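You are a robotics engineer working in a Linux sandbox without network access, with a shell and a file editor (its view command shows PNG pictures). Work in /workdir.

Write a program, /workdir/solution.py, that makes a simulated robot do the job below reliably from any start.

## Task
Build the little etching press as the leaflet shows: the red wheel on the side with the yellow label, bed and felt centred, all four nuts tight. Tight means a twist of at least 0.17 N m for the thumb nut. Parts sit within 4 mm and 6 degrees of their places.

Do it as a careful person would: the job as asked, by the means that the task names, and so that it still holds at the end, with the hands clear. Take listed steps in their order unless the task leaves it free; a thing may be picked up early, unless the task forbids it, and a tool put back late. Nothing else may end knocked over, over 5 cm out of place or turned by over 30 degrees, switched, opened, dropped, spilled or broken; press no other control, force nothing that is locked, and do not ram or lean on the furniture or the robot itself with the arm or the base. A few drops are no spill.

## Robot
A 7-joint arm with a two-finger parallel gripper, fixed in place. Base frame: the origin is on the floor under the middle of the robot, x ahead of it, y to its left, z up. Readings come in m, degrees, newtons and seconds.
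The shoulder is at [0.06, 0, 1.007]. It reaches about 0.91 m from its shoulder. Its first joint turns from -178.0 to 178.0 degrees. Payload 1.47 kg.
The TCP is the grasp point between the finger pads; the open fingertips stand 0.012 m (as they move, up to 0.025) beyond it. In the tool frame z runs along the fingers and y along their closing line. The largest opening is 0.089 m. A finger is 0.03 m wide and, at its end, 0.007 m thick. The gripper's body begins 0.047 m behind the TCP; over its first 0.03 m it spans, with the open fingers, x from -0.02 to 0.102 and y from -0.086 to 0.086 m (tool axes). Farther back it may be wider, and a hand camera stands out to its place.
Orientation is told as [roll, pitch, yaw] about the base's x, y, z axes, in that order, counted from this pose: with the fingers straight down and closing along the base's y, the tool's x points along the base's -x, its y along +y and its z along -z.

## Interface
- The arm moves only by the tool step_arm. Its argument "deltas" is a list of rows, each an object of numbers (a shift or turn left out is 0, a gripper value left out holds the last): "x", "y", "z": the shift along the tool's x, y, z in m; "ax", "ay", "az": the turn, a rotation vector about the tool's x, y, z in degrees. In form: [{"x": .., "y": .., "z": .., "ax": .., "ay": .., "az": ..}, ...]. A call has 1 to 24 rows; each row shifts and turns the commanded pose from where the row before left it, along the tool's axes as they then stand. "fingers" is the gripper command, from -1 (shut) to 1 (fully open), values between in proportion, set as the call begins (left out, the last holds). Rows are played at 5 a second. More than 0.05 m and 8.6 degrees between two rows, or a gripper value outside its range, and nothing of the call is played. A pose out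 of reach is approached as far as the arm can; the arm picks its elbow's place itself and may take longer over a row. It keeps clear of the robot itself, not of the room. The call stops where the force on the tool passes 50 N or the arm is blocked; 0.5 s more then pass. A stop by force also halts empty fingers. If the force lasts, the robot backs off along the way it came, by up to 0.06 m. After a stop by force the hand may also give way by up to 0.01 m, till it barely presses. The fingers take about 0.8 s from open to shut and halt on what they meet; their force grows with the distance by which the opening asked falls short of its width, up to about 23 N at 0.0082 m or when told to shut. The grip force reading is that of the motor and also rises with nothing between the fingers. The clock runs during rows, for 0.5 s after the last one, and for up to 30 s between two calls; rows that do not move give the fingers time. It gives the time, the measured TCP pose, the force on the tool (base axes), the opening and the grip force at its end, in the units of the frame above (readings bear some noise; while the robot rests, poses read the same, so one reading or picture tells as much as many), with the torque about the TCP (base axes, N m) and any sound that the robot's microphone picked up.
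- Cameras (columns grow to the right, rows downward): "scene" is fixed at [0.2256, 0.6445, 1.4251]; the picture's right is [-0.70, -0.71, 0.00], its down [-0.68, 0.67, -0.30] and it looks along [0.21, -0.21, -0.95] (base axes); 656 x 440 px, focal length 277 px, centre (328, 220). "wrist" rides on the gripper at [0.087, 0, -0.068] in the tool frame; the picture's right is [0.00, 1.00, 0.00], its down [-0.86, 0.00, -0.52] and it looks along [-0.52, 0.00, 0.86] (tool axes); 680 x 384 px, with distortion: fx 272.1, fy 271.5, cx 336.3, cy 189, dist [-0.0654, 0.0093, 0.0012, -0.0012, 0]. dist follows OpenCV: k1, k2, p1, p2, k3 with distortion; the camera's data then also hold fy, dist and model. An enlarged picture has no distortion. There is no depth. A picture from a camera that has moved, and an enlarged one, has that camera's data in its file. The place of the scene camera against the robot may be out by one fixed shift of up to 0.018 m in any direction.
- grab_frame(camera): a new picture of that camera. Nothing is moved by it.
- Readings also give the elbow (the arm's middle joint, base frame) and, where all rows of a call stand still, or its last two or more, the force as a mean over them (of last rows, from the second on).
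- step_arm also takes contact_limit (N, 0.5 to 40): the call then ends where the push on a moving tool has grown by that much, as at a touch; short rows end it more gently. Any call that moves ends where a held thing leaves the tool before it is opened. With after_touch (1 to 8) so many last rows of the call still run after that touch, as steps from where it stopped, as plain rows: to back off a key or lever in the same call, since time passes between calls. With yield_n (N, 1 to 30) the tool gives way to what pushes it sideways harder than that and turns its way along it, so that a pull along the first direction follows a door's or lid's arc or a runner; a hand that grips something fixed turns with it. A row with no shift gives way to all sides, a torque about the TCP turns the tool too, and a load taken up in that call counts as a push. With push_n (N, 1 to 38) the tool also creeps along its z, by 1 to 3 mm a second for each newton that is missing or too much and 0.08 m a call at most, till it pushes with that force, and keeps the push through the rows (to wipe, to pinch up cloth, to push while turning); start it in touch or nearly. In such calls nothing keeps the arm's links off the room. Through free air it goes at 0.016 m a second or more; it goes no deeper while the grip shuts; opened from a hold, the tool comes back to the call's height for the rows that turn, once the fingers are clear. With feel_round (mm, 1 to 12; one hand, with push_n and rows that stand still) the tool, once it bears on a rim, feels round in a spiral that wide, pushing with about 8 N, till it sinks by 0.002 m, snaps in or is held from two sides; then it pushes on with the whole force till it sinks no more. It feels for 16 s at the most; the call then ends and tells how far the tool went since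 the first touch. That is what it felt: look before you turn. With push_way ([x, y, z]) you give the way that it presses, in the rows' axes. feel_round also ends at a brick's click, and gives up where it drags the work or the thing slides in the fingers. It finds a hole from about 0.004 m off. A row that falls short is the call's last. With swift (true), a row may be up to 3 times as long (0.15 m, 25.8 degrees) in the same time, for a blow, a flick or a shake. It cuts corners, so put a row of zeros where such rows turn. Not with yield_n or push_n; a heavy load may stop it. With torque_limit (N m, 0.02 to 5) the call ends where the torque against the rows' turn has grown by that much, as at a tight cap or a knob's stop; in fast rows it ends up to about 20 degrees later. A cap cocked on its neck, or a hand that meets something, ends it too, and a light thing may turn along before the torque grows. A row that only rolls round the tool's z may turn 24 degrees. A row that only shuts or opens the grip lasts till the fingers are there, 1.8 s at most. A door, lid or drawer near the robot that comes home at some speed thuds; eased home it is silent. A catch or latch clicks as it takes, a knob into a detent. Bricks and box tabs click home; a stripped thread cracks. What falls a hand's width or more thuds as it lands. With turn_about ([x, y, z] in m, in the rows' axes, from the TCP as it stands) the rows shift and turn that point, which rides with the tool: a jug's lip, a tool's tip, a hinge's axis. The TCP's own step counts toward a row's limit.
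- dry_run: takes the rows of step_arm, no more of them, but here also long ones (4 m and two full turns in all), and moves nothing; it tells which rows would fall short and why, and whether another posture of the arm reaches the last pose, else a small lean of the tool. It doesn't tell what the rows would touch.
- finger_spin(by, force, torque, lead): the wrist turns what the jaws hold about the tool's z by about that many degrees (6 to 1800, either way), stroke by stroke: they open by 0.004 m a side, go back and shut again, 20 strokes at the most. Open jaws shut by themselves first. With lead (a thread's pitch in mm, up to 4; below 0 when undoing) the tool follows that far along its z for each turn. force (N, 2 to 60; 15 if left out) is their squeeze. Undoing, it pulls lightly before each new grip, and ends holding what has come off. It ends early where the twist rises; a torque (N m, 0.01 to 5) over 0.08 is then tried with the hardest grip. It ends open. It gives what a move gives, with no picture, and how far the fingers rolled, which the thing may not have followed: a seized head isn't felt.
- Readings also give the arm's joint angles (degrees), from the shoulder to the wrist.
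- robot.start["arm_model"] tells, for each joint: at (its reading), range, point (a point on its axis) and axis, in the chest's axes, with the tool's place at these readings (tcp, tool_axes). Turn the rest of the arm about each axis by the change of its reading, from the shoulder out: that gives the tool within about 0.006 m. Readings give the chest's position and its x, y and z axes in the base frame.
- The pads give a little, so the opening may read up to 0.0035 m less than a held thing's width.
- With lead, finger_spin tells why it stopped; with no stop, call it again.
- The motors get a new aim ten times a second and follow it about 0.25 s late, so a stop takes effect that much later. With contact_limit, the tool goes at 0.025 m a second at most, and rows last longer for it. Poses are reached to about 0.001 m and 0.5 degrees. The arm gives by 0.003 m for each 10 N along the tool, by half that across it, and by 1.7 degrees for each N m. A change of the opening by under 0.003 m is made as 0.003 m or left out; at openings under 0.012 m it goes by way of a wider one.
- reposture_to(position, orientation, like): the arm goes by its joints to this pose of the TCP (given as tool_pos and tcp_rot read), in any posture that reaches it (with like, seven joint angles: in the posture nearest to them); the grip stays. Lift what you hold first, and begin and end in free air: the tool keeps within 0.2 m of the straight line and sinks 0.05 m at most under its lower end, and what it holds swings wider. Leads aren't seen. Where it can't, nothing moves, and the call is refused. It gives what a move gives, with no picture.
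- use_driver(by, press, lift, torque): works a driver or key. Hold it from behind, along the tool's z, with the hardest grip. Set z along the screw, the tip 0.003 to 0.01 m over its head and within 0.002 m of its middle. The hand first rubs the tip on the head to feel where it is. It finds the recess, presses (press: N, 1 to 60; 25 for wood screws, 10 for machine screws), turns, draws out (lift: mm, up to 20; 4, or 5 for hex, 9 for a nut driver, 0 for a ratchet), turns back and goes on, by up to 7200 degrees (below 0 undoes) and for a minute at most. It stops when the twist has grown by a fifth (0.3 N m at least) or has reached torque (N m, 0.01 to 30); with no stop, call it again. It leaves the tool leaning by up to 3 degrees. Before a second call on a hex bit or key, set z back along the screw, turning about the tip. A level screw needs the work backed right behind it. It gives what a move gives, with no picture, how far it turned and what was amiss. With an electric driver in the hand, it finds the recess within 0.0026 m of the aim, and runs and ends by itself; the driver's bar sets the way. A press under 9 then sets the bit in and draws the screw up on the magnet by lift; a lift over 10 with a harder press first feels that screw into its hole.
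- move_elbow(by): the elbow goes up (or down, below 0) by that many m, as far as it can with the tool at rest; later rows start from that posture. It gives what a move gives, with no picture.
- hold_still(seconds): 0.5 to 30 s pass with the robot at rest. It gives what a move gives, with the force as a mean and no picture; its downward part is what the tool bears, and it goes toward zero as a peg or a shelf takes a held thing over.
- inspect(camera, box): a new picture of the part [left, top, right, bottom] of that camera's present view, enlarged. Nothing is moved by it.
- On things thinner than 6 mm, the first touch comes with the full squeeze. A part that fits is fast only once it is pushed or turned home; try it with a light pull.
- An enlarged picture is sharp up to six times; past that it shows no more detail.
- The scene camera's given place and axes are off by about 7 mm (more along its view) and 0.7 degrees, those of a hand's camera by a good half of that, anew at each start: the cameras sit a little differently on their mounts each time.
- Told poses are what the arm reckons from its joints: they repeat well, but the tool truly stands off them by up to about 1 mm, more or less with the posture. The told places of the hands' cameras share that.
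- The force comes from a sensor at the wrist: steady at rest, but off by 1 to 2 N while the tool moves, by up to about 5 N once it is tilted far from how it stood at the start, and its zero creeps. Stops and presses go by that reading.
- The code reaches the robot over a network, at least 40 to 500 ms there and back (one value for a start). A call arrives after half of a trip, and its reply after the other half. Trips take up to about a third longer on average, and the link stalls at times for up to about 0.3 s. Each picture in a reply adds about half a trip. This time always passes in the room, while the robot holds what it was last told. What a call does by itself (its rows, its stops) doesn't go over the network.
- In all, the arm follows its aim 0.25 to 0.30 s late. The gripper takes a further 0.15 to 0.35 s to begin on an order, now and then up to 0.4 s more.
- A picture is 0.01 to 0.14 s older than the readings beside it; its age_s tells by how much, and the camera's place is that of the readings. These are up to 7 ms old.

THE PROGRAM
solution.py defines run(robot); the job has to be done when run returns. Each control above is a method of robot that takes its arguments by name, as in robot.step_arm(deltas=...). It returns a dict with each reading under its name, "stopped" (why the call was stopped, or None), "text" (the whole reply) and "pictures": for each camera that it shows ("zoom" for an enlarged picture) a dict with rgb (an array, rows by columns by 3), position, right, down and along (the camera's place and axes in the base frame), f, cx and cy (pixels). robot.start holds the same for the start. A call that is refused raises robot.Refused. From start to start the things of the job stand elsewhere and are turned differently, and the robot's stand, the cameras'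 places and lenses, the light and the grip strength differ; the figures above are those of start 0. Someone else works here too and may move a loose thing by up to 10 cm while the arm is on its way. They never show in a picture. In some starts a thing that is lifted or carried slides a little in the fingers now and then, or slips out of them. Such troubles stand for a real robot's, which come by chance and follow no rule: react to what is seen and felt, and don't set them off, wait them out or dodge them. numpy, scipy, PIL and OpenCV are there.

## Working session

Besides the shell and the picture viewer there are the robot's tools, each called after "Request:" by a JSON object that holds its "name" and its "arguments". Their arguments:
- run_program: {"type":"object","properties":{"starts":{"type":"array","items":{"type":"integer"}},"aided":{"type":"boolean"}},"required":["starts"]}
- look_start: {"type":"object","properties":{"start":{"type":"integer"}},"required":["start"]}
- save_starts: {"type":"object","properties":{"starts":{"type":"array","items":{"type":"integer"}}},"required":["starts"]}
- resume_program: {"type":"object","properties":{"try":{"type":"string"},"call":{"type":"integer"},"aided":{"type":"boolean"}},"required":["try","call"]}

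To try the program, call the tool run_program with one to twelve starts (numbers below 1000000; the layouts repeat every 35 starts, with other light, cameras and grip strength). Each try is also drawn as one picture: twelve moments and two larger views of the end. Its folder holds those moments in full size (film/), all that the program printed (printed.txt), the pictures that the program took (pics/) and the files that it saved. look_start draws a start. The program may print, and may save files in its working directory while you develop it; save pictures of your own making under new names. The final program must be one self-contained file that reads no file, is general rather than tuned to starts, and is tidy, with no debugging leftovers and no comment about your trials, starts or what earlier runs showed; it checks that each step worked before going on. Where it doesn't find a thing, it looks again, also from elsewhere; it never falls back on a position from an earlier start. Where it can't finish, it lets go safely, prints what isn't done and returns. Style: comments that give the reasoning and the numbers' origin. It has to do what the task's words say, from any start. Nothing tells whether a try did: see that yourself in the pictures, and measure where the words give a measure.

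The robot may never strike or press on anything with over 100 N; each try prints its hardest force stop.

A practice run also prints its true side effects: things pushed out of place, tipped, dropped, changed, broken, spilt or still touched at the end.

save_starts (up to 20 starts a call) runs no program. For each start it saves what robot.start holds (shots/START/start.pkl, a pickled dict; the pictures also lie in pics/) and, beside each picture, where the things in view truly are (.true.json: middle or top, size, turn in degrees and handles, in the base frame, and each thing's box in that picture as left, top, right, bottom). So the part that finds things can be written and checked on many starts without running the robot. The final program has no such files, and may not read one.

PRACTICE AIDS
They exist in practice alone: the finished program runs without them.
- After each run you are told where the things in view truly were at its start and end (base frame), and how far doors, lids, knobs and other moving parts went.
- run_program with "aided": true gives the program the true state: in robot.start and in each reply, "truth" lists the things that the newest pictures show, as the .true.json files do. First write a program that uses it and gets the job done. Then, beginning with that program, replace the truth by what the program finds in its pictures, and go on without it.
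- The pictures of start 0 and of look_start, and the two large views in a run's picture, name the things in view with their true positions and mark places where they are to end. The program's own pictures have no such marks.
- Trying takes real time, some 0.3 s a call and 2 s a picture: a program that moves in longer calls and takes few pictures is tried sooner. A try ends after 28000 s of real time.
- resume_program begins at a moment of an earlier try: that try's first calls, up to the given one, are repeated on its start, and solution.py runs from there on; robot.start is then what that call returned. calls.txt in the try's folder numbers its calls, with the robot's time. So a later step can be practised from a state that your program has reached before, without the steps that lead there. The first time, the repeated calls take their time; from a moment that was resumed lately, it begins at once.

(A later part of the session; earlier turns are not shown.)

```bash
cd /workdir && cat dev/i_fit.py dev/x_debug.py
```

```text
# ---------------------------------------------------------------------------
# Taking, placing and screwing
# ---------------------------------------------------------------------------
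TOUCH, FIRM = 3.5, 8  # N: above the 2 N by which a moving tool's reading errs; well under what the pads hold
THREAD = 6  # mm from where a nut meets its thread to where it sits
TWIST = 0.24  # N m: the 0.17 asked for, with a margin for the reading's noise


class Fitter:
    """Carries out Moves, by sight as far as it goes and then by touch."""

    def __init__(self, scout, planner):
        self.scout, self.planner = scout, planner
        self.pilot, self.arm, self.world = scout.pilot, scout.arm, scout.world

    def grip(self, part, move):
        """Shut the jaws on the part. It is looked at once more on the way, since it may have been moved."""
        arm, world, shape = self.arm, self.world, part.shape
        arm.fingers(move.width + PLAY)
        self.pilot.travel(move.start @ move.grasp @ shift(z=-55))
        view, others = arm.picture_of(apply(move.start, shape.corners), 1.4), world.things(part)
        # One view leaves the height open, so that is kept as it was measured.
        T = fit(shape, move.start, [view], (2, 1.5, 1, 0.7, 0.5), others, stiffness([1, 1, 0.05, 0.02, 0.02, 1]))
        if len(shown_edges(shape, T, view, others)) > 30 and match(shape, T, [view], others) < 0.4 * part.score:
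            raise Mishap(f"the {shape.name} has been moved", part.middle)
        tool = T @ move.grasp
        arm.play([tool @ shift(z=-50)], stride=10, settle=0)
        if arm.play([tool @ shift(z=-10)], stride=4, settle=0, contact_limit=TOUCH + 1):
            arm.play([tool], stride=1.5, contact_limit=TOUCH)
        short = (inv(arm.tool) @ tool)[2, 3]
        if short > 2.5:
            raise Mishap(f"the fingers met something beside the {shape.name}", part.middle)
        if arm.stopped:  # the fingertips reach farther as they shut
            arm.play([arm.aim @ shift(z=fingertip(move.width + PLAY) - fingertip(move.width) - 0.4)], settle=0)
        arm.fingers(move.width - 9)
        if not -3.5 < arm.opening - move.width < 1.5:
            arm.fingers(max(arm.opening, move.width) + PLAY)
            raise Mishap(f"the jaws did not get the {shape.name}", part.middle)
        world.parts.remove(part)
        world.load, part.width = part, move.width
        part.pose = shift(z=(inv(arm.tool) @ tool)[2, 3]) @ inv(move.grasp)

    def lift(self):
        """Take the load straight up till it is clear of what is round it."""
        arm = self.arm
        if not arm.play([self.pilot.hover(shift(z=12) @ arm.aim, 6)], stride=4, contact_limit=15):
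            self.check_load()
            raise Mishap(f"the {self.world.load.shape.name} is caught on something", arm.tool[:3, 3])

    def check_load(self):
        """Raise a Mishap, and forget the load, if it has left the jaws."""
        arm, part = self.arm, self.world.load
        if part and ("left the tool" in arm.stopped or arm.opening < part.width - 4.5):
            self.world.load = None
            raise Mishap(f"the {part.shape.name} slipped from the jaws", arm.tool[:3, 3])

    def look_at_load(self, goal, sure):
        """See how the load now sits in the jaws; return the goal as the same picture shows it.

        From one side, a shift along the line of sight hardly shows. So unless there is
        reason for doubt, the part is taken to have slid along the fingers, if at all.
        """
        arm, world, part = self.arm, self.world, self.world.load
        shape, frame = part.shape, world.frame
        corners = apply(arm.tool @ part.pose, box(*zip(shape.low - 6, shape.high + 6)))
        seated = np.abs(apply(inv(frame), goal[:3, 3])[:2]).max() < 45
        if seated:
            y = apply(inv(frame), goal[:3, 3])[1]
            corners = np.vstack([corners, apply(frame, box((-38, 38), (y - 10, y + 10), (80, STUD_Z)))])
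        view = arm.picture_of(corners, 1.1)
        view.blockers = [(hand(part.width, False), view.tool)]
        others, expected = world.things(), view.tool @ part.pose

        def refined(T, across):
            T = fit(shape, T, [view], (1.5, 1, 0.7, 0.5, 0.4), others, stiffness([across, 0.1, 2, 0.5, 4, 0.2], view.tool))
            return match(shape, T, [view], others), T

        score, T = refined(expected, 0.15 if sure else 1)
        poses = scattered(shape, expected[None], 1500, 4, np.degrees(4 / shape.radius) + 3, PINCHED, view.tool)
        slid = refined(best_fit(shape, poses, [view], 1.5, others, ways=PINCHED, axes=view.tool)[1], 1)
        if slid[0] > 1.15 * score + 0.03:
            score, T = slid
        part.pose = inv(view.tool) @ T
        if not seated:
            return goal
        others = world.things(world.fixtures[FRAME]) + [(shape, T)]
        seen = fit(FRAME, frame, [view], (1.5, 1, 0.7, 0.5), others, stiffness([0.5, 0.5, 0.02, 0.01, 0.01, 0.2]))
        if len(shown_edges(FRAME, seen, view, others)) > 100 and agreement(FRAME, seen, [view], others) < 0.15:
            raise Mishap("the frame has moved", frame[:3, 3])
        return seen @ inv(frame) @ goal

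    def lower(self, tool, beyond):
        """Go straight down to that pose, or up to beyond mm past it. Returns by how many mm it fell short.

        After a touch the hand feels its way in small steps, giving way to what pushes
        it aside, so that a chamfer can lead the part in without force.
        """
        arm = self.arm
        arm.pause()
        force, moment, feeling = arm.force, arm.moment, 0
        for _ in range(40):
            left, push = arm.tool[2, 3] - tool[2, 3], arm.force - force
            if not feeling:
                if arm.play([shift(z=tool[2, 3] - beyond - arm.aim[2, 3]) @ arm.aim], stride=1.5, contact_limit=TOUCH):
                    break
                feeling = 3
            elif left < 0.7 or push[2] > FIRM:
                break
            else:
                # The arm gives by 0.15 mm for each N across the tool, and by 1.7 degrees for each N m.
                aside = np.clip(0.2 * push[:2], -0.7, 0.7) * (np.hypot(*push[:2]) > 0.8)
                twist = np.radians(np.clip(2.5 * (arm.moment - moment)[2], -0.5, 0.5))
                arm.play([nudged(arm.aim, np.r_[aside, -0.8, 0, 0, twist])], settle=3, contact_limit=2 * FIRM)
                feeling = 3 if (arm.force - force)[2] > 1.5 else feeling - 1
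            self.check_load()
        left, push = arm.tool[2, 3] - tool[2, 3], arm.force - force
        if push[2] > 3:  # ease off, so that nothing springs when the jaws open
            arm.play([shift(*0.15 * push[:2], 0.3 * (push[2] - 1.5)) @ arm.aim])
        return left

    def place(self, move, seat=None):
        """Bring the load to the move's goal, and lower it there. False if that did not work out."""
        arm, part = self.arm, self.world.load
        above, drop = (THREAD if seat and seat.shape is NUT else 0), (seat.drop if seat else 6)
        for attempt, aside in enumerate((0, 0, 1.2, -1.2)):
            self.pilot.travel(self.pilot.hover(shift(z=above) @ move.goal @ inv(part.pose), 5))
            self.check_load()
            goal = self.look_at_load(move.goal, attempt == 0)
            tool = shift(z=above) @ goal @ inv(part.pose)
            if above:
                # The wrist has to spin the nut about its own axis, so it must stand upright.
                if angle(tool[:3, 2], -Z) > 5 or np.abs(part.pose[:2, 3]).max() > 3:
                    return False
                tool = about(goal[:3, 3] + above * Z, aligning(tool[:3, 2], -Z)) @ tool
            cost, lift = self.planner.release(tool, part.width, None, drop) if not above else (0, 0)
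            if np.isinf(cost + self.arm.strain(tool[None])[0]):
                return False
            tool = shift(*aside * unit(np.cross(tool[:3, 1], Z))[:2], lift) @ tool
            self.pilot.go([shift(z=max(0, arm.aim[2, 3] - tool[2, 3])) @ tool], 4)
            start = arm.aim
            if self.lower(tool, 0 if lift else 1.5) < (1.2 if above else 2.5):
                return True
            arm.play([shift(z=start[2, 3] - arm.aim[2, 3]) @ arm.aim], stride=4, contact_limit=15)
            self.check_load()
        return False

    def let_go(self, rest=None):
        """Open the jaws and draw back. The part should then settle into the pose rest."""
        arm, world, part = self.arm, self.world, self.world.load
        part.pose = arm.tool @ part.pose if rest is None else rest
        world.parts.append(part)
        world.load = None
        arm.fingers(part.width + PLAY)
        self.pilot.withdraw()

    def screw(self, seat):
        """Run the nut down its stud and tighten it.

        The first turn lets the thread take. From then on the hand stands over the stud,
        and is put back there between calls, since it creeps as it works.
        """
        arm, nut, goal = self.arm, self.world.load, self.world.frame @ seat.pose
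        for degrees in (360, 1800, 1800, 1800, 1800):
            arm.spin(by=degrees, force=15, torque=TWIST, lead=1.0)
            nut.tight = "torque asked for" in arm.stopped
            if arm.stopped:
                break
            upright = about(arm.tool[:3, 3], aligning(arm.tool[:3, 2], -Z)) @ arm.tool
            arm.play([shift(*(goal - upright)[:2, 3]) @ upright], stride=2, contact_limit=FIRM)
        self.let_go(goal if nut.tight else shift(z=3) @ goal)


# ---------------------------------------------------------------------------
# The job
# ---------------------------------------------------------------------------
class Builder:
    def __init__(self, robot):
        self.arm, self.world = Arm(robot), World()
        self.pilot = Pilot(self.arm, self.world)
        self.scout, self.planner = Scout(self.pilot), Planner(self.arm, self.world)
        self.fitter = Fitter(self.scout, self.planner)
        self.tries = collections.Counter()

    def open_seats(self):
        return [seat for seat in SEATS if not any(part.seat is seat for part in self.world.parts)]

    def sits(self, part, seat):
        """At first the part has to be about twice as near its place as is asked."""
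        distance, degrees = part.offset(self.world.frame @ seat.pose)
        patience = min(1, 0.55 + 0.05 * self.tries[seat])
        return distance < 3.6 * patience + 0.3 and degrees < 5.5 * patience and (part.tight or part.shape is not NUT)

    def set_down(self):
        """Put the load down out of the way."""
        part = self.world.load
        move = self.planner.aside(part)
        if not move or not self.fitter.place(move):
            raise Mishap(f"no place was found for the {part.shape.name}", self.arm.tool[:3, 3])
        self.fitter.let_go(levelled(part.shape, move.goal))

    def take(self, part, move):
        self.fitter.grip(part, move)
        self.fitter.lift()

    def clear_away(self, part, depth=0):
        """Move the part to where it is easy to take; or first move what is in its way."""
        other = self.world.over(*part, part)
        if not other and (move := self.planner.aside(part)):
            self.take(part, move)
            if self.fitter.place(move):
                self.fitter.let_go(levelled(part.shape, move.goal))
            else:
                self.set_down()
            return
        near = [other] if other else [p for p in self.world.loose(part) if clearance(*part, [p], 40) < 40]
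        if not near or depth > 1:
            raise Mishap(f"no way was found to take the {part.shape.name}", part.middle)
        other = min(near, key=lambda p: clearance(*part, [p], 40) + 20 * p.tries)
        other.tries += 1
        self.scout.examine(other)
        self.clear_away(other, depth + 1)

    def advance(self, seat):
        """Do the next thing toward filling the seat."""
        world, scout = self.world, self.scout
        goal = world.frame @ seat.pose
        parts = [part for part in world.loose() if part.shape is seat.shape]
        if not parts:
            raise Mishap(f"a {seat.shape.name} is missing")
        part = min(parts, key=lambda p: (p.offset(goal)[0] > 12) * (1000 + 100 * p.tries) + p.offset(goal)[0])
        scout.examine(part)
        if self.sits(part, seat):
            part.seat = seat
            return
        part.tries += 1
        goal = world.frame @ seat.pose
        if stray := world.over(seat.shape, goal, part):
            scout.examine(stray)
            return self.clear_away(stray)
        move = None if world.over(*part, part) else self.planner.to_seat(part, seat)
        if not move:
            return self.clear_away(part)
        self.fitter.grip(part, move)
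        x, y, z = apply(inv(goal), move.start[:3, 3])
        if not (seat.shape is NUT and np.hypot(x, y) < 2 and z < THREAD + 1):  # else it is on its thread already
            self.fitter.lift()
            if not self.fitter.place(move, seat):
                self.set_down()
                raise Mishap(f"the {part.shape.name} would not go in", goal[:3, 3])
        if seat.shape is NUT:
            self.fitter.screw(seat)
        else:
            self.fitter.let_go(move.goal)

    def recover(self, mishap):
        """Free the hand, and look again where things went wrong, or everywhere."""
        world, scout = self.world, self.scout
        with contextlib.suppress(Mishap):
            self.fitter.check_load()
        if world.load:
            self.arm.play([self.pilot.hover(self.arm.aim, 12)], stride=4, contact_limit=15)
        else:
            self.pilot.withdraw()
        if FITTINGS_BOARD not in world.fixtures:
            return scout.survey()
        scout.update(scout.bench_views() if mishap.spot is None else scout.views_round(mishap.spot))
        if world.load:
            self.set_down()

    def build(self):
        mishap = None
        for _ in range(150):
            seats = self.open_seats()
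            if not seats or self.tries[seats[0]] > 20:
                return
            try:
                self.tries[seats[0]] += 1
                if mishap:
                    self.recover(mishap)
                elif FITTINGS_BOARD not in self.world.fixtures:
                    self.scout.survey()
                mishap = None
                self.advance(seats[0])
            except Mishap as new:
                print(f"Looking again: {new}.")
                mishap = new


def run(robot):
    builder = Builder(robot)
    builder.build()
    builder.pilot.withdraw()
    left = builder.open_seats()
    print("Not done: " + ", ".join(seat.shape.name for seat in left) if left else "The press is built.")


# ======================= DEBUG =======================
import pickle, time as _time, traceback, sys as _sys
LOG = open('log.txt', 'w')
np.set_printoptions(suppress=True, precision=2, linewidth=200)
_D = dict(t=0, truth={}, n=0, b=None, last=[])
def log(*a): print('%6.0f' % _D['t'], *a, file=LOG, flush=True)
_N = {DRIVE: 'drive roller', BED: 'press bed', FELT: 'felt pad', ROLLER: 'top roller', BEARING: 'brass bearing', BLOCK: 'pressure block', YOKE: 'yoke bar', NUT: 'thumb nut', FRAME: 'press frame'}
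def vs_truth(shape, T):
    c = apply(T, shape.middle); L = [t for t in _D['last'] if t['name'] == _N.get(shape)]
    if not L: return ''
    t = min(L, key=lambda t: np.linalg.norm(1000 * np.array(t['centre']) - c))
    return 'err %s true tilt %s yaw %s' % ((c - 1000 * np.array(t['centre'])).round(1), t['tilt'], t['yaw'])
def in_frame(T):
    w = _D['b'].world
    if FRAME not in w.fixtures: return ''
    L = inv(w.frame) @ T
    return 'F%s up%s yaw %.1f' % (L[:3, 3].round(1), L[:3, 2].round(2), heading(L[:3, 0]))
def snap(tag, views, items, sc=1):
    ims = []
    for v in views:
        im = np.ascontiguousarray(v.rgb[..., ::-1])
        for sh, T in items:
            for p in v.project(apply(T, sh.point[shown_edges(sh, T, v, [i for i in items if list(i)[1] is not T])])):
                cv2.circle(im, tuple(int(round(16 * x)) for x in p), 6, (255, 0, 255), -1, cv2.LINE_AA, 4)
        ims.append(im)
    _D['n'] += 1
    cv2.imwrite('o%03d_%s.jpg' % (_D['n'], tag.replace(' ', '')), np.vstack(ims) if ims[0].shape[1] > 1000 else np.hstack(ims), [1, 80])
    return _D['n']
def dump(tag, views, **more):
    w = _D['b'].world
    keep = lambda v: dict(rgb=cv2.imencode('.jpg', v.rgb, [1, 97])[1], told=v.told, f=v.f, centre=v.centre, tool=v.tool, opening=v.opening)
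    with open('d%03d_%s.pkl' % (_D['n'], tag.replace(' ', '')), 'wb') as f:
        pickle.dump(dict(views=[keep(v) for v in views], mount=_D['b'].arm.mount, wood=_D['b'].arm.wood, bench=w.bench, top=w.top, truth=_D['last'],
                         things=[(t.shape.name, t.pose, SEATS.index(t.seat) if t.seat else None) for t in w.things()], **more), f)
def wrapm(cls, name, before=None, after=None):
    old = getattr(cls, name)
    def new(self, *a, **k):
        if before: before(self, *a, **k)
        try: r = old(self, *a, **k)
        except Mishap as m:
            if not getattr(m, 'logged', 0):
                m.logged = 1; log('MISHAP in', name, ':', m)
                if _P: snap('mishap', _P[-2:], _D['b'].world.things()) if _P[-1].size[0] == _P[-2].size[0] else 0; dump('mishap', _P[-4:])
            raise
        if after: after(self, r, *a, **k)
        return r
    setattr(cls, name, new)
_P = []
def _read(self, reply):
    _D['t'] = reply['t']
    if reply.get('sound'): log('   SOUND', reply['sound'])
wrapm(Arm, 'read', before=_read)
def _pic(self, r, *a): _P.append(r); del _P[:-12]
wrapm(Arm, 'picture', after=_pic)
def _play(self, r, poses, *a, **k):
    if not r or _D.get('v'): log('     play', k.get('stride'), self.stopped[:60], 'F', self.force, 'M', self.moment, in_frame(self.tool @ _D['b'].world.load.pose if _D['b'].world.load else self.tool))
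wrapm(Arm, 'play', after=_play)
wrapm(Arm, 'spin', after=lambda s, r, **k: log('   spin', k['by'], s.stopped, in_frame(s.tool), s.joints))
def _things(tag, views):
    w = _D['b'].world
    for t in w.things():
        if not t.seat: log('   ', tag, t.shape.name, '%.2f' % t.score, t.middle.round(0), 'up', t.pose[:3, 2].round(2))
    log('    missing', [s.name for s in _N if s is not FRAME and w.missing(s) > 0], 'pic', snap(tag, views, w.things())); dump(tag, views)
wrapm(Scout, 'measure_frame', after=lambda s, r, T, wide: (log('frame', r, T[:3, 3], s.world.fixtures.get(FRAME) and (s.world.frame[:3, 3], heading(s.world.frame[:3, 0]), s.world.fixtures[FRAME].score), 'mount', s.arm.mount[:3, 3], rotvec(s.arm.mount), s.arm.wood), r and snap('frame', _P[-9::3], s.world.things())))
wrapm(Scout, 'find_leaflet')
wrapm(Scout, 'find_frame')
wrapm(Scout, 'find_boards', after=lambda s, r, views: _things('survey', views))
wrapm(Scout, 'update', after=lambda s, r, views: _things('update', views))
def _ex(s, r, part):
    V = [v for v in _P[-4:]]; V = V[::2] if (np.abs(apply(inv(s.world.frame), part.middle)[:2]) < (95, 50)).all() else V[2:]
    log('  examine', part.shape.name, '%.2f' % part.score, 'moved', (part.middle - _D['was']).round(1), in_frame(part.pose), vs_truth(part.shape, part.pose), 'frame', (inv(_D['F']) @ s.world.frame)[:3, 3], '%.2f' % heading((inv(_D['F']) @ s.world.frame)[:3, 0]), 'pic', snap('ex_' + part.shape.name, V, [part]))
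    dump('ex_' + part.shape.name, V, index=s.world.things().index(part))
wrapm(Scout, 'examine', before=lambda s, p: _D.update(was=p.middle, F=s.world.frame), after=_ex)
def _plan(s, m, part, goals, drop, *a):
    log('  plan', part.shape.name, len(goals), m and 'c%.1f w%d tip%s lean %s %d lift %d' % (m.cost, m.width, apply(m.grasp, [0, 0, fingertip(m.width)]).round(1), m.start is not None and round(angle((m.start @ m.grasp)[:3, 2], -Z)), angle((m.goal @ m.grasp)[:3, 2], -Z), m.lift))
wrapm(Planner, 'plan', after=_plan)
wrapm(Fitter, 'grip', after=lambda s, r, part, move: log('  grip', '%.1f' % s.arm.opening, 'off', (inv(move.start @ move.grasp) @ s.arm.tool)[:3, 3], 'F', s.arm.force, 'j', s.arm.joints))
wrapm(Fitter, 'lift')
wrapm(Fitter, 'check_load')
def _look(s, r, goal, sure):
    p = s.world.load; v = _P[-1]; T = v.tool @ p.pose
    log('  in hand', p.pose[:3, 3] - _D['H'][:3, 3], rotvec(p.pose @ inv(_D['H'])), '%.2f' % match(p.shape, T, [v], s.world.things()), vs_truth(p.shape, T), 'goal', (inv(goal) @ r)[:3, 3], 'pic', snap('hand_' + p.shape.name, [v], [(p.shape, T), (FRAME, r @ inv(goal) @ s.world.frame)]))
    dump('hand_' + p.shape.name, [v], held=_D['H'], width=p.width, name=p.shape.name, goal=goal)
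wrapm(Fitter, 'look_at_load', before=lambda s, *a: _D.update(H=s.world.load.pose), after=_look)
wrapm(Fitter, 'lower', before=lambda s, *a: _D.update(v=1), after=lambda s, r, *a: (_D.update(v=0), log('  lowered, left %.1f' % r)))
wrapm(Fitter, 'place', after=lambda s, r, *a: r or log('  PLACE FAILED'))
wrapm(Pilot, 'go')
wrapm(Builder, 'advance', before=lambda s, seat: (_D.update(v=0), log('== seat', SEATS.index(seat), seat.shape.name, s.tries[seat], 'cpu %.0f' % _time.process_time())))
wrapm(Builder, 'clear_away', before=lambda s, p, *a: log('  clear away', p.shape.name))
wrapm(Builder, 'set_down')
_init = Builder.__init__
def _binit(self, robot):
    _D['b'] = self; _init(self, robot)
Builder.__init__ = _binit
class _Spy:
    def __init__(self, robot): self._r = robot
    def __getattr__(self, name):
        v = getattr(self._r, name)
        if name != 'inspect': return v
        def f(**k):
            r = v(**k); _D['last'] = r.get('truth') or []; return r
        return f
_run = run
def run(robot):
    try: _run(_Spy(robot))
    except BaseException:
        log(traceback.format_exc()); raise
    finally: log('END cpu %.0f' % _time.process_time())
```

```bash
cd /workdir && cat dev/e_arm.py dev/g_scout.py
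```

```text
# ---------------------------------------------------------------------------
# The arm
# ---------------------------------------------------------------------------
DOWN = np.diag([-1.0, 1.0, -1.0])  # the tool's axes at tcp_rot = 0
WIDE = 89  # the jaws' largest opening


class Arm:
    """The robot's controls in poses and mm, and a model of what the arm reaches."""

    def __init__(self, robot):
        self.robot = robot
        start, model = robot.start, robot.start["arm_model"]
        chest = pose(np.array(start["chest axes"]).T, 1000 * np.array(start["chest position"]))
        self.rest = np.radians(model["at"])
        self.pivots = apply(chest, 1000 * np.array(model["point"]))
        self.axes = unit(model["axis"]) @ chest[:3, :3].T
        self.rest_tool = chest @ pose(np.array(model["tool_axes"]).T, 1000 * np.array(model["tcp"]))
        self.shoulder = self.pivots[1]
        self.aim = np.eye(4)
        self.read(start)
        wrist = start["pictures"]["wrist"]
        self.lens = wrist["f"], np.array([wrist["cx"], wrist["cy"]]), np.array(wrist["rgb"].shape[1::-1])
        self.mount, self.wood = np.eye(4), WOOD
        self.camera, self.pictures = inv(self.tool) @ View(wrist, self.mount, self.wood).told, 1

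    def read(self, reply):
        """Take in a reply. aim is the commanded pose, from which the next rows count."""
        R = Rotation.from_euler("xyz", reply["tcp_rot"], degrees=True).as_matrix()
        self.tool = pose(R @ DOWN, 1000 * np.array(reply["tool_pos"]))
        self.opening = 1000 * reply["grip_width"]
        self.force, self.moment = np.array(reply["force"]), np.array(reply["moment"])
        self.joints = np.array(reply["joint angles"])
        self.stopped = reply.get("stopped") or ""
        # Readings are noisier than the sum of the rows, but a stop voids that sum.
        distance, degrees = gap(self.aim, self.tool)
        self.aim = blend(self.aim, self.tool, 1 if self.stopped or distance > 3 or degrees > 1.5 else 0.2)

    def forward(self, joints):
        """The tool's poses, and their Jacobians, for rows of joint angles (rad)."""
        T, axes, pivots = np.tile(np.eye(4), (len(joints), 1, 1)), [], []
        for axis, pivot, change in zip(self.axes, self.pivots, (joints - self.rest).T):
            axes.append(T[:, :3, :3] @ axis)
            pivots.append(T[:, :3, :3] @ pivot + T[:, :3, 3])
            R = Rotation.from_rotvec(change[:, None] * axis).as_matrix()
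            T = T @ pose(R, pivot - R @ pivot)
        T = T @ self.rest_tool
        return T, np.concatenate([np.cross(axes, T[:, :3, 3] - pivots), axes], 2).transpose(1, 2, 0)

    def solve(self, tools):
        """Joint angles (degrees) for a row of poses, with the elbow up; nan where out of reach."""
        x, z, out = tools[:, :3, 0], tools[:, :3, 2], tools[:, :3, 3] - self.shoulder
        level = x + x[:, 2:] / (1 - z[:, 2:]) * (z - Z)  # the tool's x, once its z is turned straight down
        joints = np.tile(np.radians([0.0, 10, 0, 100, 0, 75, 0]), (len(tools), 1))
        joints[:, 0] = np.arctan2(out[:, 1], out[:, 0])
        joints[:, 6] = joints[:, 0] - np.arctan2(level[:, 1], level[:, 0])
        # A radian counts like 300 mm, about the length of the hand.
        # The third joint, which swings the elbow out, is made dear to use.
        weight, cost = np.repeat([1 / 300, 1], 3), 1e-3 * np.diag([1, 1, 30, 1, 1, 1, 1])
        todo = np.arange(len(tools))
        for _ in range(14):
            if not len(todo):
                break
            now, J = self.forward(joints[todo])
            twist = np.cross(now[:, :3, :3], tools[todo, :3, :3], axis=1).sum(2) / 2
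            miss = weight * np.c_[tools[todo, :3, 3] - now[:, :3, 3], twist]
            Jt = J.transpose(0, 2, 1) * weight
            step = np.linalg.solve(Jt @ Jt.transpose(0, 2, 1) + cost, Jt @ miss[..., None])[..., 0]
            joints[todo] += step / np.maximum(1, np.abs(step).max(1, keepdims=True) / 0.6)
            todo = todo[np.abs(miss).max(1) > 1e-3]
        joints[todo] = np.nan
        return wrap(np.degrees(joints))

    def strain(self, tools):
        """For a row of poses: 0 where easy, 1 at the edge of what is used, inf beyond."""
        q = self.solve(tools).T
        # The arm is straight at an elbow angle of 24 degrees; near that, and near
        # the end of a joint's range, it swings its elbow about or falls short.
        share = np.max([(abs(q[0]) - 150) / 20, (75 - q[3]) / 35, (q[3] - 140) / 22, (abs(q[4]) - 40) / 40,
                        (20 - q[5]) / 50, (q[5] - 125) / 30, (abs(q[6]) - 120) / 42], 0)
        return np.where(share <= 1, np.maximum(share, 0), np.inf)

    def play(self, poses, stride=40, settle=1, **options):
        """Move through the poses in straight lines, stride mm a row. False if the move was stopped.

        Rows stay a little under the robot's limits of 50 mm and 8.6 degrees.
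        """
        aims = [self.aim]
        for goal in poses:
            begin, (distance, degrees) = aims[-1], gap(aims[-1], goal)
            count = int(max(distance / stride, degrees / 8.4)) + 1
            aims += [blend(begin, goal, (k + 1) / count) for k in range(count)]
        aims += aims[-1:] * settle
        steps = [inv(a) @ b for a, b in zip(aims, aims[1:])]
        rows = [dict(zip(("x", "y", "z", "ax", "ay", "az"), map(float, (*step[:3, 3] / 1000, *rotvec(step)))))
                for step in steps]
        for k in range(0, len(rows), 24):
            self.aim = aims[:k + 25][-1]
            self.read(self.robot.step_arm(deltas=rows[k:k + 24], **options))
            if self.stopped:
                return False
        return True

    def swing(self, goal):
        """Poses on the straight line from here to the goal, turned as the joints would turn the hand."""
        end = self.solve(goal[None])[0]
        end = np.where(np.isnan(end), self.joints, end)
        count = int(max(np.abs(end - self.joints).max() / 8, gap(self.aim, goal)[0] / 35)) + 2
        path = self.forward(np.radians(np.linspace(self.joints, end, count)))[0]
        path[:, :3, 3] = np.linspace(self.aim[:3, 3], goal[:3, 3], count)
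        path[0], path[-1] = self.aim, goal
        return path

    def fingers(self, opening):
        """Drive the fingers to an opening in mm, and wait till they are there."""
        self.play([], settle=3, fingers=float(np.clip(opening / 44.4 - 1, -1, 1)))

    def pause(self):
        """Let the arm come to rest, so that the force reads true."""
        self.read(self.robot.hold_still(seconds=0.5))

    def spin(self, **options):
        self.read(self.robot.finger_spin(**options))
        self.aim = self.tool

    def picture(self, pixel, zoom):
        """An enlarged wrist picture round that pixel of the whole view."""
        size = self.lens[2]
        half = size / zoom / 2
        middle = np.clip(pixel, half, size - half)
        corners = [int(round(v)) for v in (*(middle - half), *(middle + half))]
        reply = self.robot.inspect(camera="wrist", box=corners)
        view = View(reply["pictures"]["zoom"], self.mount, self.wood)
        # The camera's told place is steadier than the tool's reading. So the offset
        # between the two is averaged, and the tool's pose is taken from the camera's.
        self.pictures += 1
        self.camera = blend(self.camera, inv(self.tool) @ view.told, 1 / self.pictures)
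        view.tool, view.opening = view.told @ inv(self.camera), self.opening
        view.blockers = [(hand(round(self.opening), False), view.tool)]
        return view

    def picture_of(self, points, room=1.25):
        """The most enlarged picture (6 times at most) that holds all the points."""
        f, centre, size = self.lens
        local = apply(inv(self.tool @ self.camera @ self.mount), points)
        flat = local[:, :2] / np.maximum(local[:, 2:], 1e-3)
        barrel = 1 - 0.06 * np.minimum((flat ** 2).sum(1, keepdims=True), 2)  # the lens's k1
        pixels = np.clip(centre + f * flat * barrel, 0, size)
        low, high = pixels.min(0), pixels.max(0)
        return self.picture((low + high) / 2, np.clip(np.min(size / (room * (high - low) + 1)), 1, 6))

    def panorama(self):
        """One sharp picture of all that lies beyond the open fingertips, from six enlarged ones."""
        f, centre, size = 780.0, np.array([1000.0, 550.0]), (2000, 760)
        canvas, done = np.zeros((size[1], size[0], 3), np.uint8), np.zeros(size[::-1], bool)
        for spot in itertools.product((0.5, 0.17, 0.83), (0.505, 0.17)):
            tile = self.picture(self.lens[2] * spot, 2.9)
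            warp = np.c_[f / tile.f * np.eye(2), centre - f / tile.f * tile.centre]
            rgb = cv2.warpAffine(tile.rgb, warp, size, borderMode=cv2.BORDER_REPLICATE)
            covered = cv2.warpAffine(np.ones_like(tile.rgb[..., 0]), warp, size) > 0
            # Each tile has its own exposure; the overlap tells by how much it differs.
            gain = (canvas[covered & done].sum() + 1) / (rgb[covered & done].sum() + 1)
            canvas[covered & ~done] = np.clip(gain * rgb[covered & ~done], 0, 255)
            done |= covered
        return tile.redrawn(canvas, f, centre)

    def viewpoint(self, target, distance, side, slant, lean=20):
        """The tool pose from which the camera sees target at that distance.

        side is the direction, seen from the target, in which the camera lies and
        slant the angle of the line of sight from the vertical. lean is the angle
        between that line and the fingers, 31 for the middle of the picture; less
        keeps the target farther from the fingertips.
        """
        R = (turn(Z, side) @ turn(Y, 180 + slant - lean) @ turn(Z, 180))[:3, :3]
        eye = target + distance * (turn(Z, side) @ turn(Y, slant))[:3, 2]
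        return pose(R, eye - R @ self.camera[:3, 3])


# ---------------------------------------------------------------------------
# Finding things
# ---------------------------------------------------------------------------
# A shape at its true pose matches by 0.4 to 0.8, a paint spot or another part by less than 0.3.
FOUND = 0.33
# Large parts come first, since a small one of the same paint also fits a corner of them.
SEARCH_ORDER = (DRIVE,), (BED,), (FELT,), (ROLLER,), (YOKE,), (BLOCK,), (BEARING, NUT)
FRAME_BOX = box((-95, 95), (-46, 46), (0, STUD_Z))


class Scout:
    """Takes the wrist camera round, and keeps the world up to date."""

    def __init__(self, pilot):
        self.pilot, self.arm, self.world = pilot, pilot.arm, pilot.world
        self.refuted = []  # finds that a close look did not bear out

    def azimuth(self, point):
        return heading(point - self.arm.shoulder)

    def seen(self, view):
        """The view, with what the jaws hold marked as standing in its way."""
        view.blockers += self.pilot.bodies(view.tool)[1:]
        return view

    def usable(self, tools):
        """The strain of each of these viewpoints; inf where the hand would come near something."""
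        tools = np.array(tools)
        strain = np.maximum(self.arm.strain(tools), self.arm.strain(shift(z=40) @ tools))
        return np.array([s if s < 1 and self.pilot.room(T, 25) > 24 else np.inf for s, T in zip(strain, tools)])

    def go_to_first(self, tools):
        """Go to the first of these viewpoints that is easy to reach, or else to the easiest."""
        self.pilot.travel(tools[np.maximum(self.usable(tools), 0.7).argmin()])

    def survey(self):
        """Find everything, beginning with no knowledge of the bench."""
        self.world.__init__()
        self.pilot.withdraw()
        self.find_leaflet(self.find_frame())
        views = self.bench_views()
        self.world.top = bench_top(views, self.world.fixtures[LEAFLET].pose, self.world.things())
        self.discover(views)
        self.find_boards(views)

    def find_frame(self):
        """Look round from above for the green frame, then calibrate on it. Returns the wide views."""
        arm, world = self.arm, self.world
        centre, first = np.r_[arm.shoulder[:2], world.bench], self.azimuth(arm.tool[:3, 3])
        spots = box(*[np.arange(-850, 851, 12)] * 2, np.arange(-15, 86, 25))
        spots = centre + spots[np.abs(np.hypot(*spots.T[:2]) - 550) < 300]
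        for offset in (0, 45, -45, 90, -90, 135, -135):
            views = []
            for side in np.clip(first + offset, -140, 140) + np.array([-12, 12]):
                self.pilot.travel(arm.viewpoint(centre + apply(turn(Z, side), 540 * X), 500, side, 0))
                arm.wood = wood_tone(arm.picture(arm.lens[1], 1).rgb, arm.wood)
                views.append(arm.picture(arm.lens[1], 1))
            finds = [locate(FRAME, views, spot, tumbled=False) for spot in blobs(FRAME, views, spots, 3)]
            score, T = max(finds, key=lambda find: find[0], default=(0, None))
            if score > 0.27 and self.measure_frame(T, views):
                return views
        raise Mishap("the press frame was not found")

    def measure_frame(self, T, wide):
        """Look at the frame from three sides; calibrate the camera, and see which side has the label."""
        arm, middle, views, fingers = self.arm, apply(T, FRAME.middle), [], []
        for side, slant in ((100, 35), (0, 20), (-100, 35)):
            self.go_to_first([arm.viewpoint(middle, 420, self.azimuth(middle) + share * side, share * slant, 25)
                              for share in (1, 0.8, 0.6, 0.4)])
            views.append(arm.picture_of(apply(T, FRAME_BOX), 1.2))
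            wide.append(arm.picture(arm.lens[1], 1))
            fingers.append(arm.picture(arm.lens[2] * (0.5, 0.78), 1.9))
        arm.mount[:] = np.eye(4)
        # The dark fingers show best against the brightest ground.
        sight = find_fingers(arm.mount, max(fingers, key=lambda view: np.percentile(view.rgb[view.clear()], 25)))
        poses = scattered(FRAME, T[None], 2000, 10, 4, LEVEL)
        _, T = best_fit(FRAME, poses, [view.crop(middle, 150, 0.7) for view in views], 4, guesses=[T], ways=LEVEL)
        T = calibrate(arm.mount, T, views, [sight], (5, 4, 3, 3, 2, 2, 1.5, 1.5, 1, 1, 1))
        T = max((T, T @ turn(Z, 180)), key=lambda T: label_seen(T, views))
        score = match(FRAME, T, views)
        if score < FOUND or label_seen(T, views) < 0.2:
            return False
        self.world.fixtures[FRAME], self.world.bench = Thing(FRAME, T, score), T[2, 3]
        return True

    def find_leaflet(self, views):
        """The leaflet stands near the frame, and faces the robot more or less."""
        foot, steps = self.world.frame[:3, 3], np.arange(-240, 241, 16)
        poses = np.vstack([pose(turn(Z, self.azimuth(foot) - 90 + a)[:3, :3], foot + box(steps, steps, [0]))
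                           for a in range(-60, 61, 5)])
        crops = [crop for view in views if (crop := view.crop(foot, 900, 0.5))]
        score, T = best_fit(LEAFLET, poses, crops, 10, self.world.things(), ways=FLAT)
        if score < FOUND:
            raise Mishap("the leaflet was not found")
        self.world.fixtures[LEAFLET] = Thing(LEAFLET, T, score)

    def bench_views(self):
        """Panoramas from a zigzag along the bench, so that each thing is seen with parallax both ways."""
        leaflet, views = self.world.fixtures[LEAFLET].pose, []
        stations = [(apply(leaflet, (x, -110, 0)), slant) for x, slant in ((-290, 22), (-95, -5), (95, 22), (290, -5))]
        if np.linalg.norm(stations[0][0] - self.arm.tool[:3, 3]) > np.linalg.norm(stations[-1][0] - self.arm.tool[:3, 3]):
            stations.reverse()
        for target, slant in stations:
            self.go_to_first([self.arm.viewpoint(target, 420, heading(leaflet[:3, 1]), s)
                              for s in sorted(range(-20, 41, 3), key=lambda s: abs(s - slant))])
            views.append(self.seen(self.arm.panorama()))
        return views

    def views_round(self, spot, distance=290):
        """Panoramas of that spot on the bench from three sides."""
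        target = np.r_[spot[:2], self.world.bench + 20]
        sides = self.azimuth(target) + RANDOM.uniform(-20, 20) + np.array([-90, 0, 90])
        views = []
        for side in sides:
            self.go_to_first([self.arm.viewpoint(target, distance + more, side + turned, slant)
                              for more in (0, 100) for turned in (0, 30, -30) for slant in (20, 8, -8)])
            views.append(self.seen(self.arm.panorama()))
        return views

    def find_boards(self, views):
        """The boards lie square to the leaflet, each under most of its parts."""
        world, leaflet, steps = self.world, self.world.fixtures[LEAFLET].pose, np.arange(-130, 131, 8)
        reliefs = [crop.relief() for view in views if (crop := view.crop(world.frame[:3, 3], 900, 1))]
        large = (DRIVE, ROLLER, BED, FELT)
        for board in (ROLLER_BOARD, FITTINGS_BOARD):
            middles = [part.middle for part in world.parts if (part.shape in large) == (board is ROLLER_BOARD)]
            if not middles:
                raise Mishap(f"no part of the {board.name} was found")
            spots = np.r_[np.median(middles, 0)[:2], world.bench] + box(steps, steps, [0])
            poses = np.vstack([pose((turn(Z, a) @ leaflet)[:3, :3], spots) for a in (-4, 0, 4)])
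            score, T = best_fit(board, poses, reliefs, 4, world.things(), ways=FLAT, colour=False)
            world.fixtures[board] = Thing(board, T, score)

    def discover(self, views):
        """Search the views for the parts that are missing."""
        world, leaflet = self.world, self.world.fixtures[LEAFLET].pose
        (left, near, _), (right, far, _) = world.top.min(0), world.top.max(0)
        spots = np.vstack([apply(leaflet, box(np.arange(left, right, 4), np.arange(near, far, 4), (8, 16, 24, 34, 50))),
                           apply(world.frame, box(np.arange(-96, 97, 4), np.arange(-48, 49, 4), range(62, 125, 10)))])
        within = [(world.top, leaflet), (FRAME_BOX * 1.2, world.frame)]
        for shapes in SEARCH_ORDER:
            tried = []
            while wanted := [shape for shape in shapes if world.missing(shape) > 0]:
                count = sum(map(world.missing, wanted)) + 2
                seeds = [seed for seed in blobs(wanted[0], views, spots, count + len(tried), world.things(), within)
                         if all(np.linalg.norm(seed - old) > 6 for old in tried)][:count]
                finds = []
                for seed in seeds:
                    for shape in wanted:
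                        score, T = locate(shape, views, seed, world.things())
                        finds.append(Thing(shape, T, score))
                tried += seeds
                before = len(world.parts)
                for find in sorted(finds, key=lambda find: -find.score):
                    if find.score > FOUND and world.missing(find.shape) > 0 and self.plausible(find):
                        world.parts.append(find)
                if len(world.parts) == before and len(tried) >= 2 * count or not seeds:
                    break

    def plausible(self, find):
        """A new find lies on the bench, is no known thing over again, and has not been refuted."""
        points = apply(find.pose, find.shape.cloud)
        shared = [(other.shape.distance(apply(inv(other.pose), points), 2) < 1.5).mean() for other in self.world.parts]
        twice = any(np.linalg.norm(other.middle - find.middle) < 0.8 * min(other.shape.radius, find.shape.radius)
                    for other in self.world.parts + self.refuted if other.shape.paints == find.shape.paints)
        return points[:, 2].min() > self.world.bench - 8 and max(shared, default=0) < 0.6 and not twice

    def update(self, views):
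        """Bring the frame and the loose parts up to date from new panoramas."""
        world = self.world
        if not self.follow_frame(views):
            self.refind_frame(views)
        for part in world.loose():
            crops, others = cropped(part.shape, views, part.middle), world.things(part)
            if any(view.shows(apply(part.pose, part.shape.cloud), others).mean() > 0.5 for view in crops):
                T = fit(part.shape, part.pose, crops, (2, 1.5, 1, 1), others)
                if match(part.shape, T, crops, others) < 0.8 * FOUND:
                    world.parts.remove(part)
        self.discover(views)

    def follow_frame(self, views):
        """Follow a small shift of the frame. False if the views show that it is not where it was."""
        world = self.world
        others = world.things(world.fixtures[FRAME])
        if sum(len(shown_edges(FRAME, world.frame, view, others)) for view in views) < 200:
            return True
        T = fit(FRAME, world.frame, views, (3, 2, 1.5, 1, 0.7, 0.7), others, stiffness([3, 3, 0.05, 0.01, 0.01, 2]))
        if agreement(FRAME, T, views, others) < 0.25:
            return False
        world.move_frame(T)
        return True

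    def refind_frame(self, views):
        """Search for the frame up to 12 cm from where it was."""
        world = self.world
        poses = scattered(FRAME, world.frame[None], 20000, 70, 30, FLAT)
        crops = [crop for view in views if (crop := view.crop(world.frame[:3, 3], 220, 1.5))]
        score, T = best_fit(FRAME, poses, crops, 4, guesses=[world.frame], ways=FLAT)
        if score > 0.2:
            world.move_frame(max((T, T @ turn(Z, 180)), key=lambda T: label_seen(T, crops)))

    def best_viewpoints(self, part):
        """The two viewpoints that together tell most of the part's pose, the nearer one first."""
        arm, shape = self.arm, part.shape
        for distance in 160 + 1.3 * shape.radius + np.array([0, 80, 160]):
            tools = np.array([arm.viewpoint(part.middle, distance, side, slant)
                              for side in np.arange(0, 360, 24) + RANDOM.uniform(0, 24) for slant in (8, 25, 42)])
            strain = self.usable(tools)
            tools, strain = tools[strain < 1], strain[strain < 1]
            if len(tools) >= 8:
                break
        if len(tools) < 2:
            raise Mishap(f"the {shape.name} lies out of reach", part.middle)
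        others = self.world.things(part)
        H = np.array([information(shape, part.pose, (T @ arm.camera)[:3, 3], others) for T in tools])
        # A quarter turn of the wrist is thought worth half as much knowledge of one coordinate.
        rolls = arm.solve(tools)[:, 6]
        effort = np.abs(rolls[:, None] - arm.joints[6]) + np.abs(rolls[:, None] - rolls)
        merit = np.linalg.slogdet(H[:, None] + H + 100 * FREE)[1] - effort / 200 - 2 * (strain[:, None] ** 2 + strain ** 2)
        np.fill_diagonal(merit, -np.inf)
        return tools[list(np.unravel_index(merit.argmax(), merit.shape))]

    def examine(self, part):
        """Measure the part's pose from close by; where the frame is near, follow that as well."""
        arm, world, shape = self.arm, self.world, part.shape
        close, wide = [], []
        for tool in self.best_viewpoints(part):
            self.pilot.travel(tool)
            close.append(arm.picture_of(apply(part.pose, box(*zip(shape.low - 10, shape.high + 10))), 1.1))
            if (np.abs(apply(inv(world.frame), part.middle)[:2]) < (95, 50)).all():
                wide.append(arm.picture_of(apply(world.frame, FRAME_BOX), 1))
        if not self.follow_frame(wide):
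            raise Mishap("the frame has moved", world.frame[:3, 3])
        others = world.things(part)
        score, T = locate(shape, close, apply(part.pose, telling_patch(shape)[0]), others, [part.pose])
        if score < 0.8 * FOUND:
            world.parts.remove(part)
            self.refuted.append(part)
            raise Mishap(f"the {shape.name} is not where it was", part.middle)
        part.pose, part.score = T, score
```

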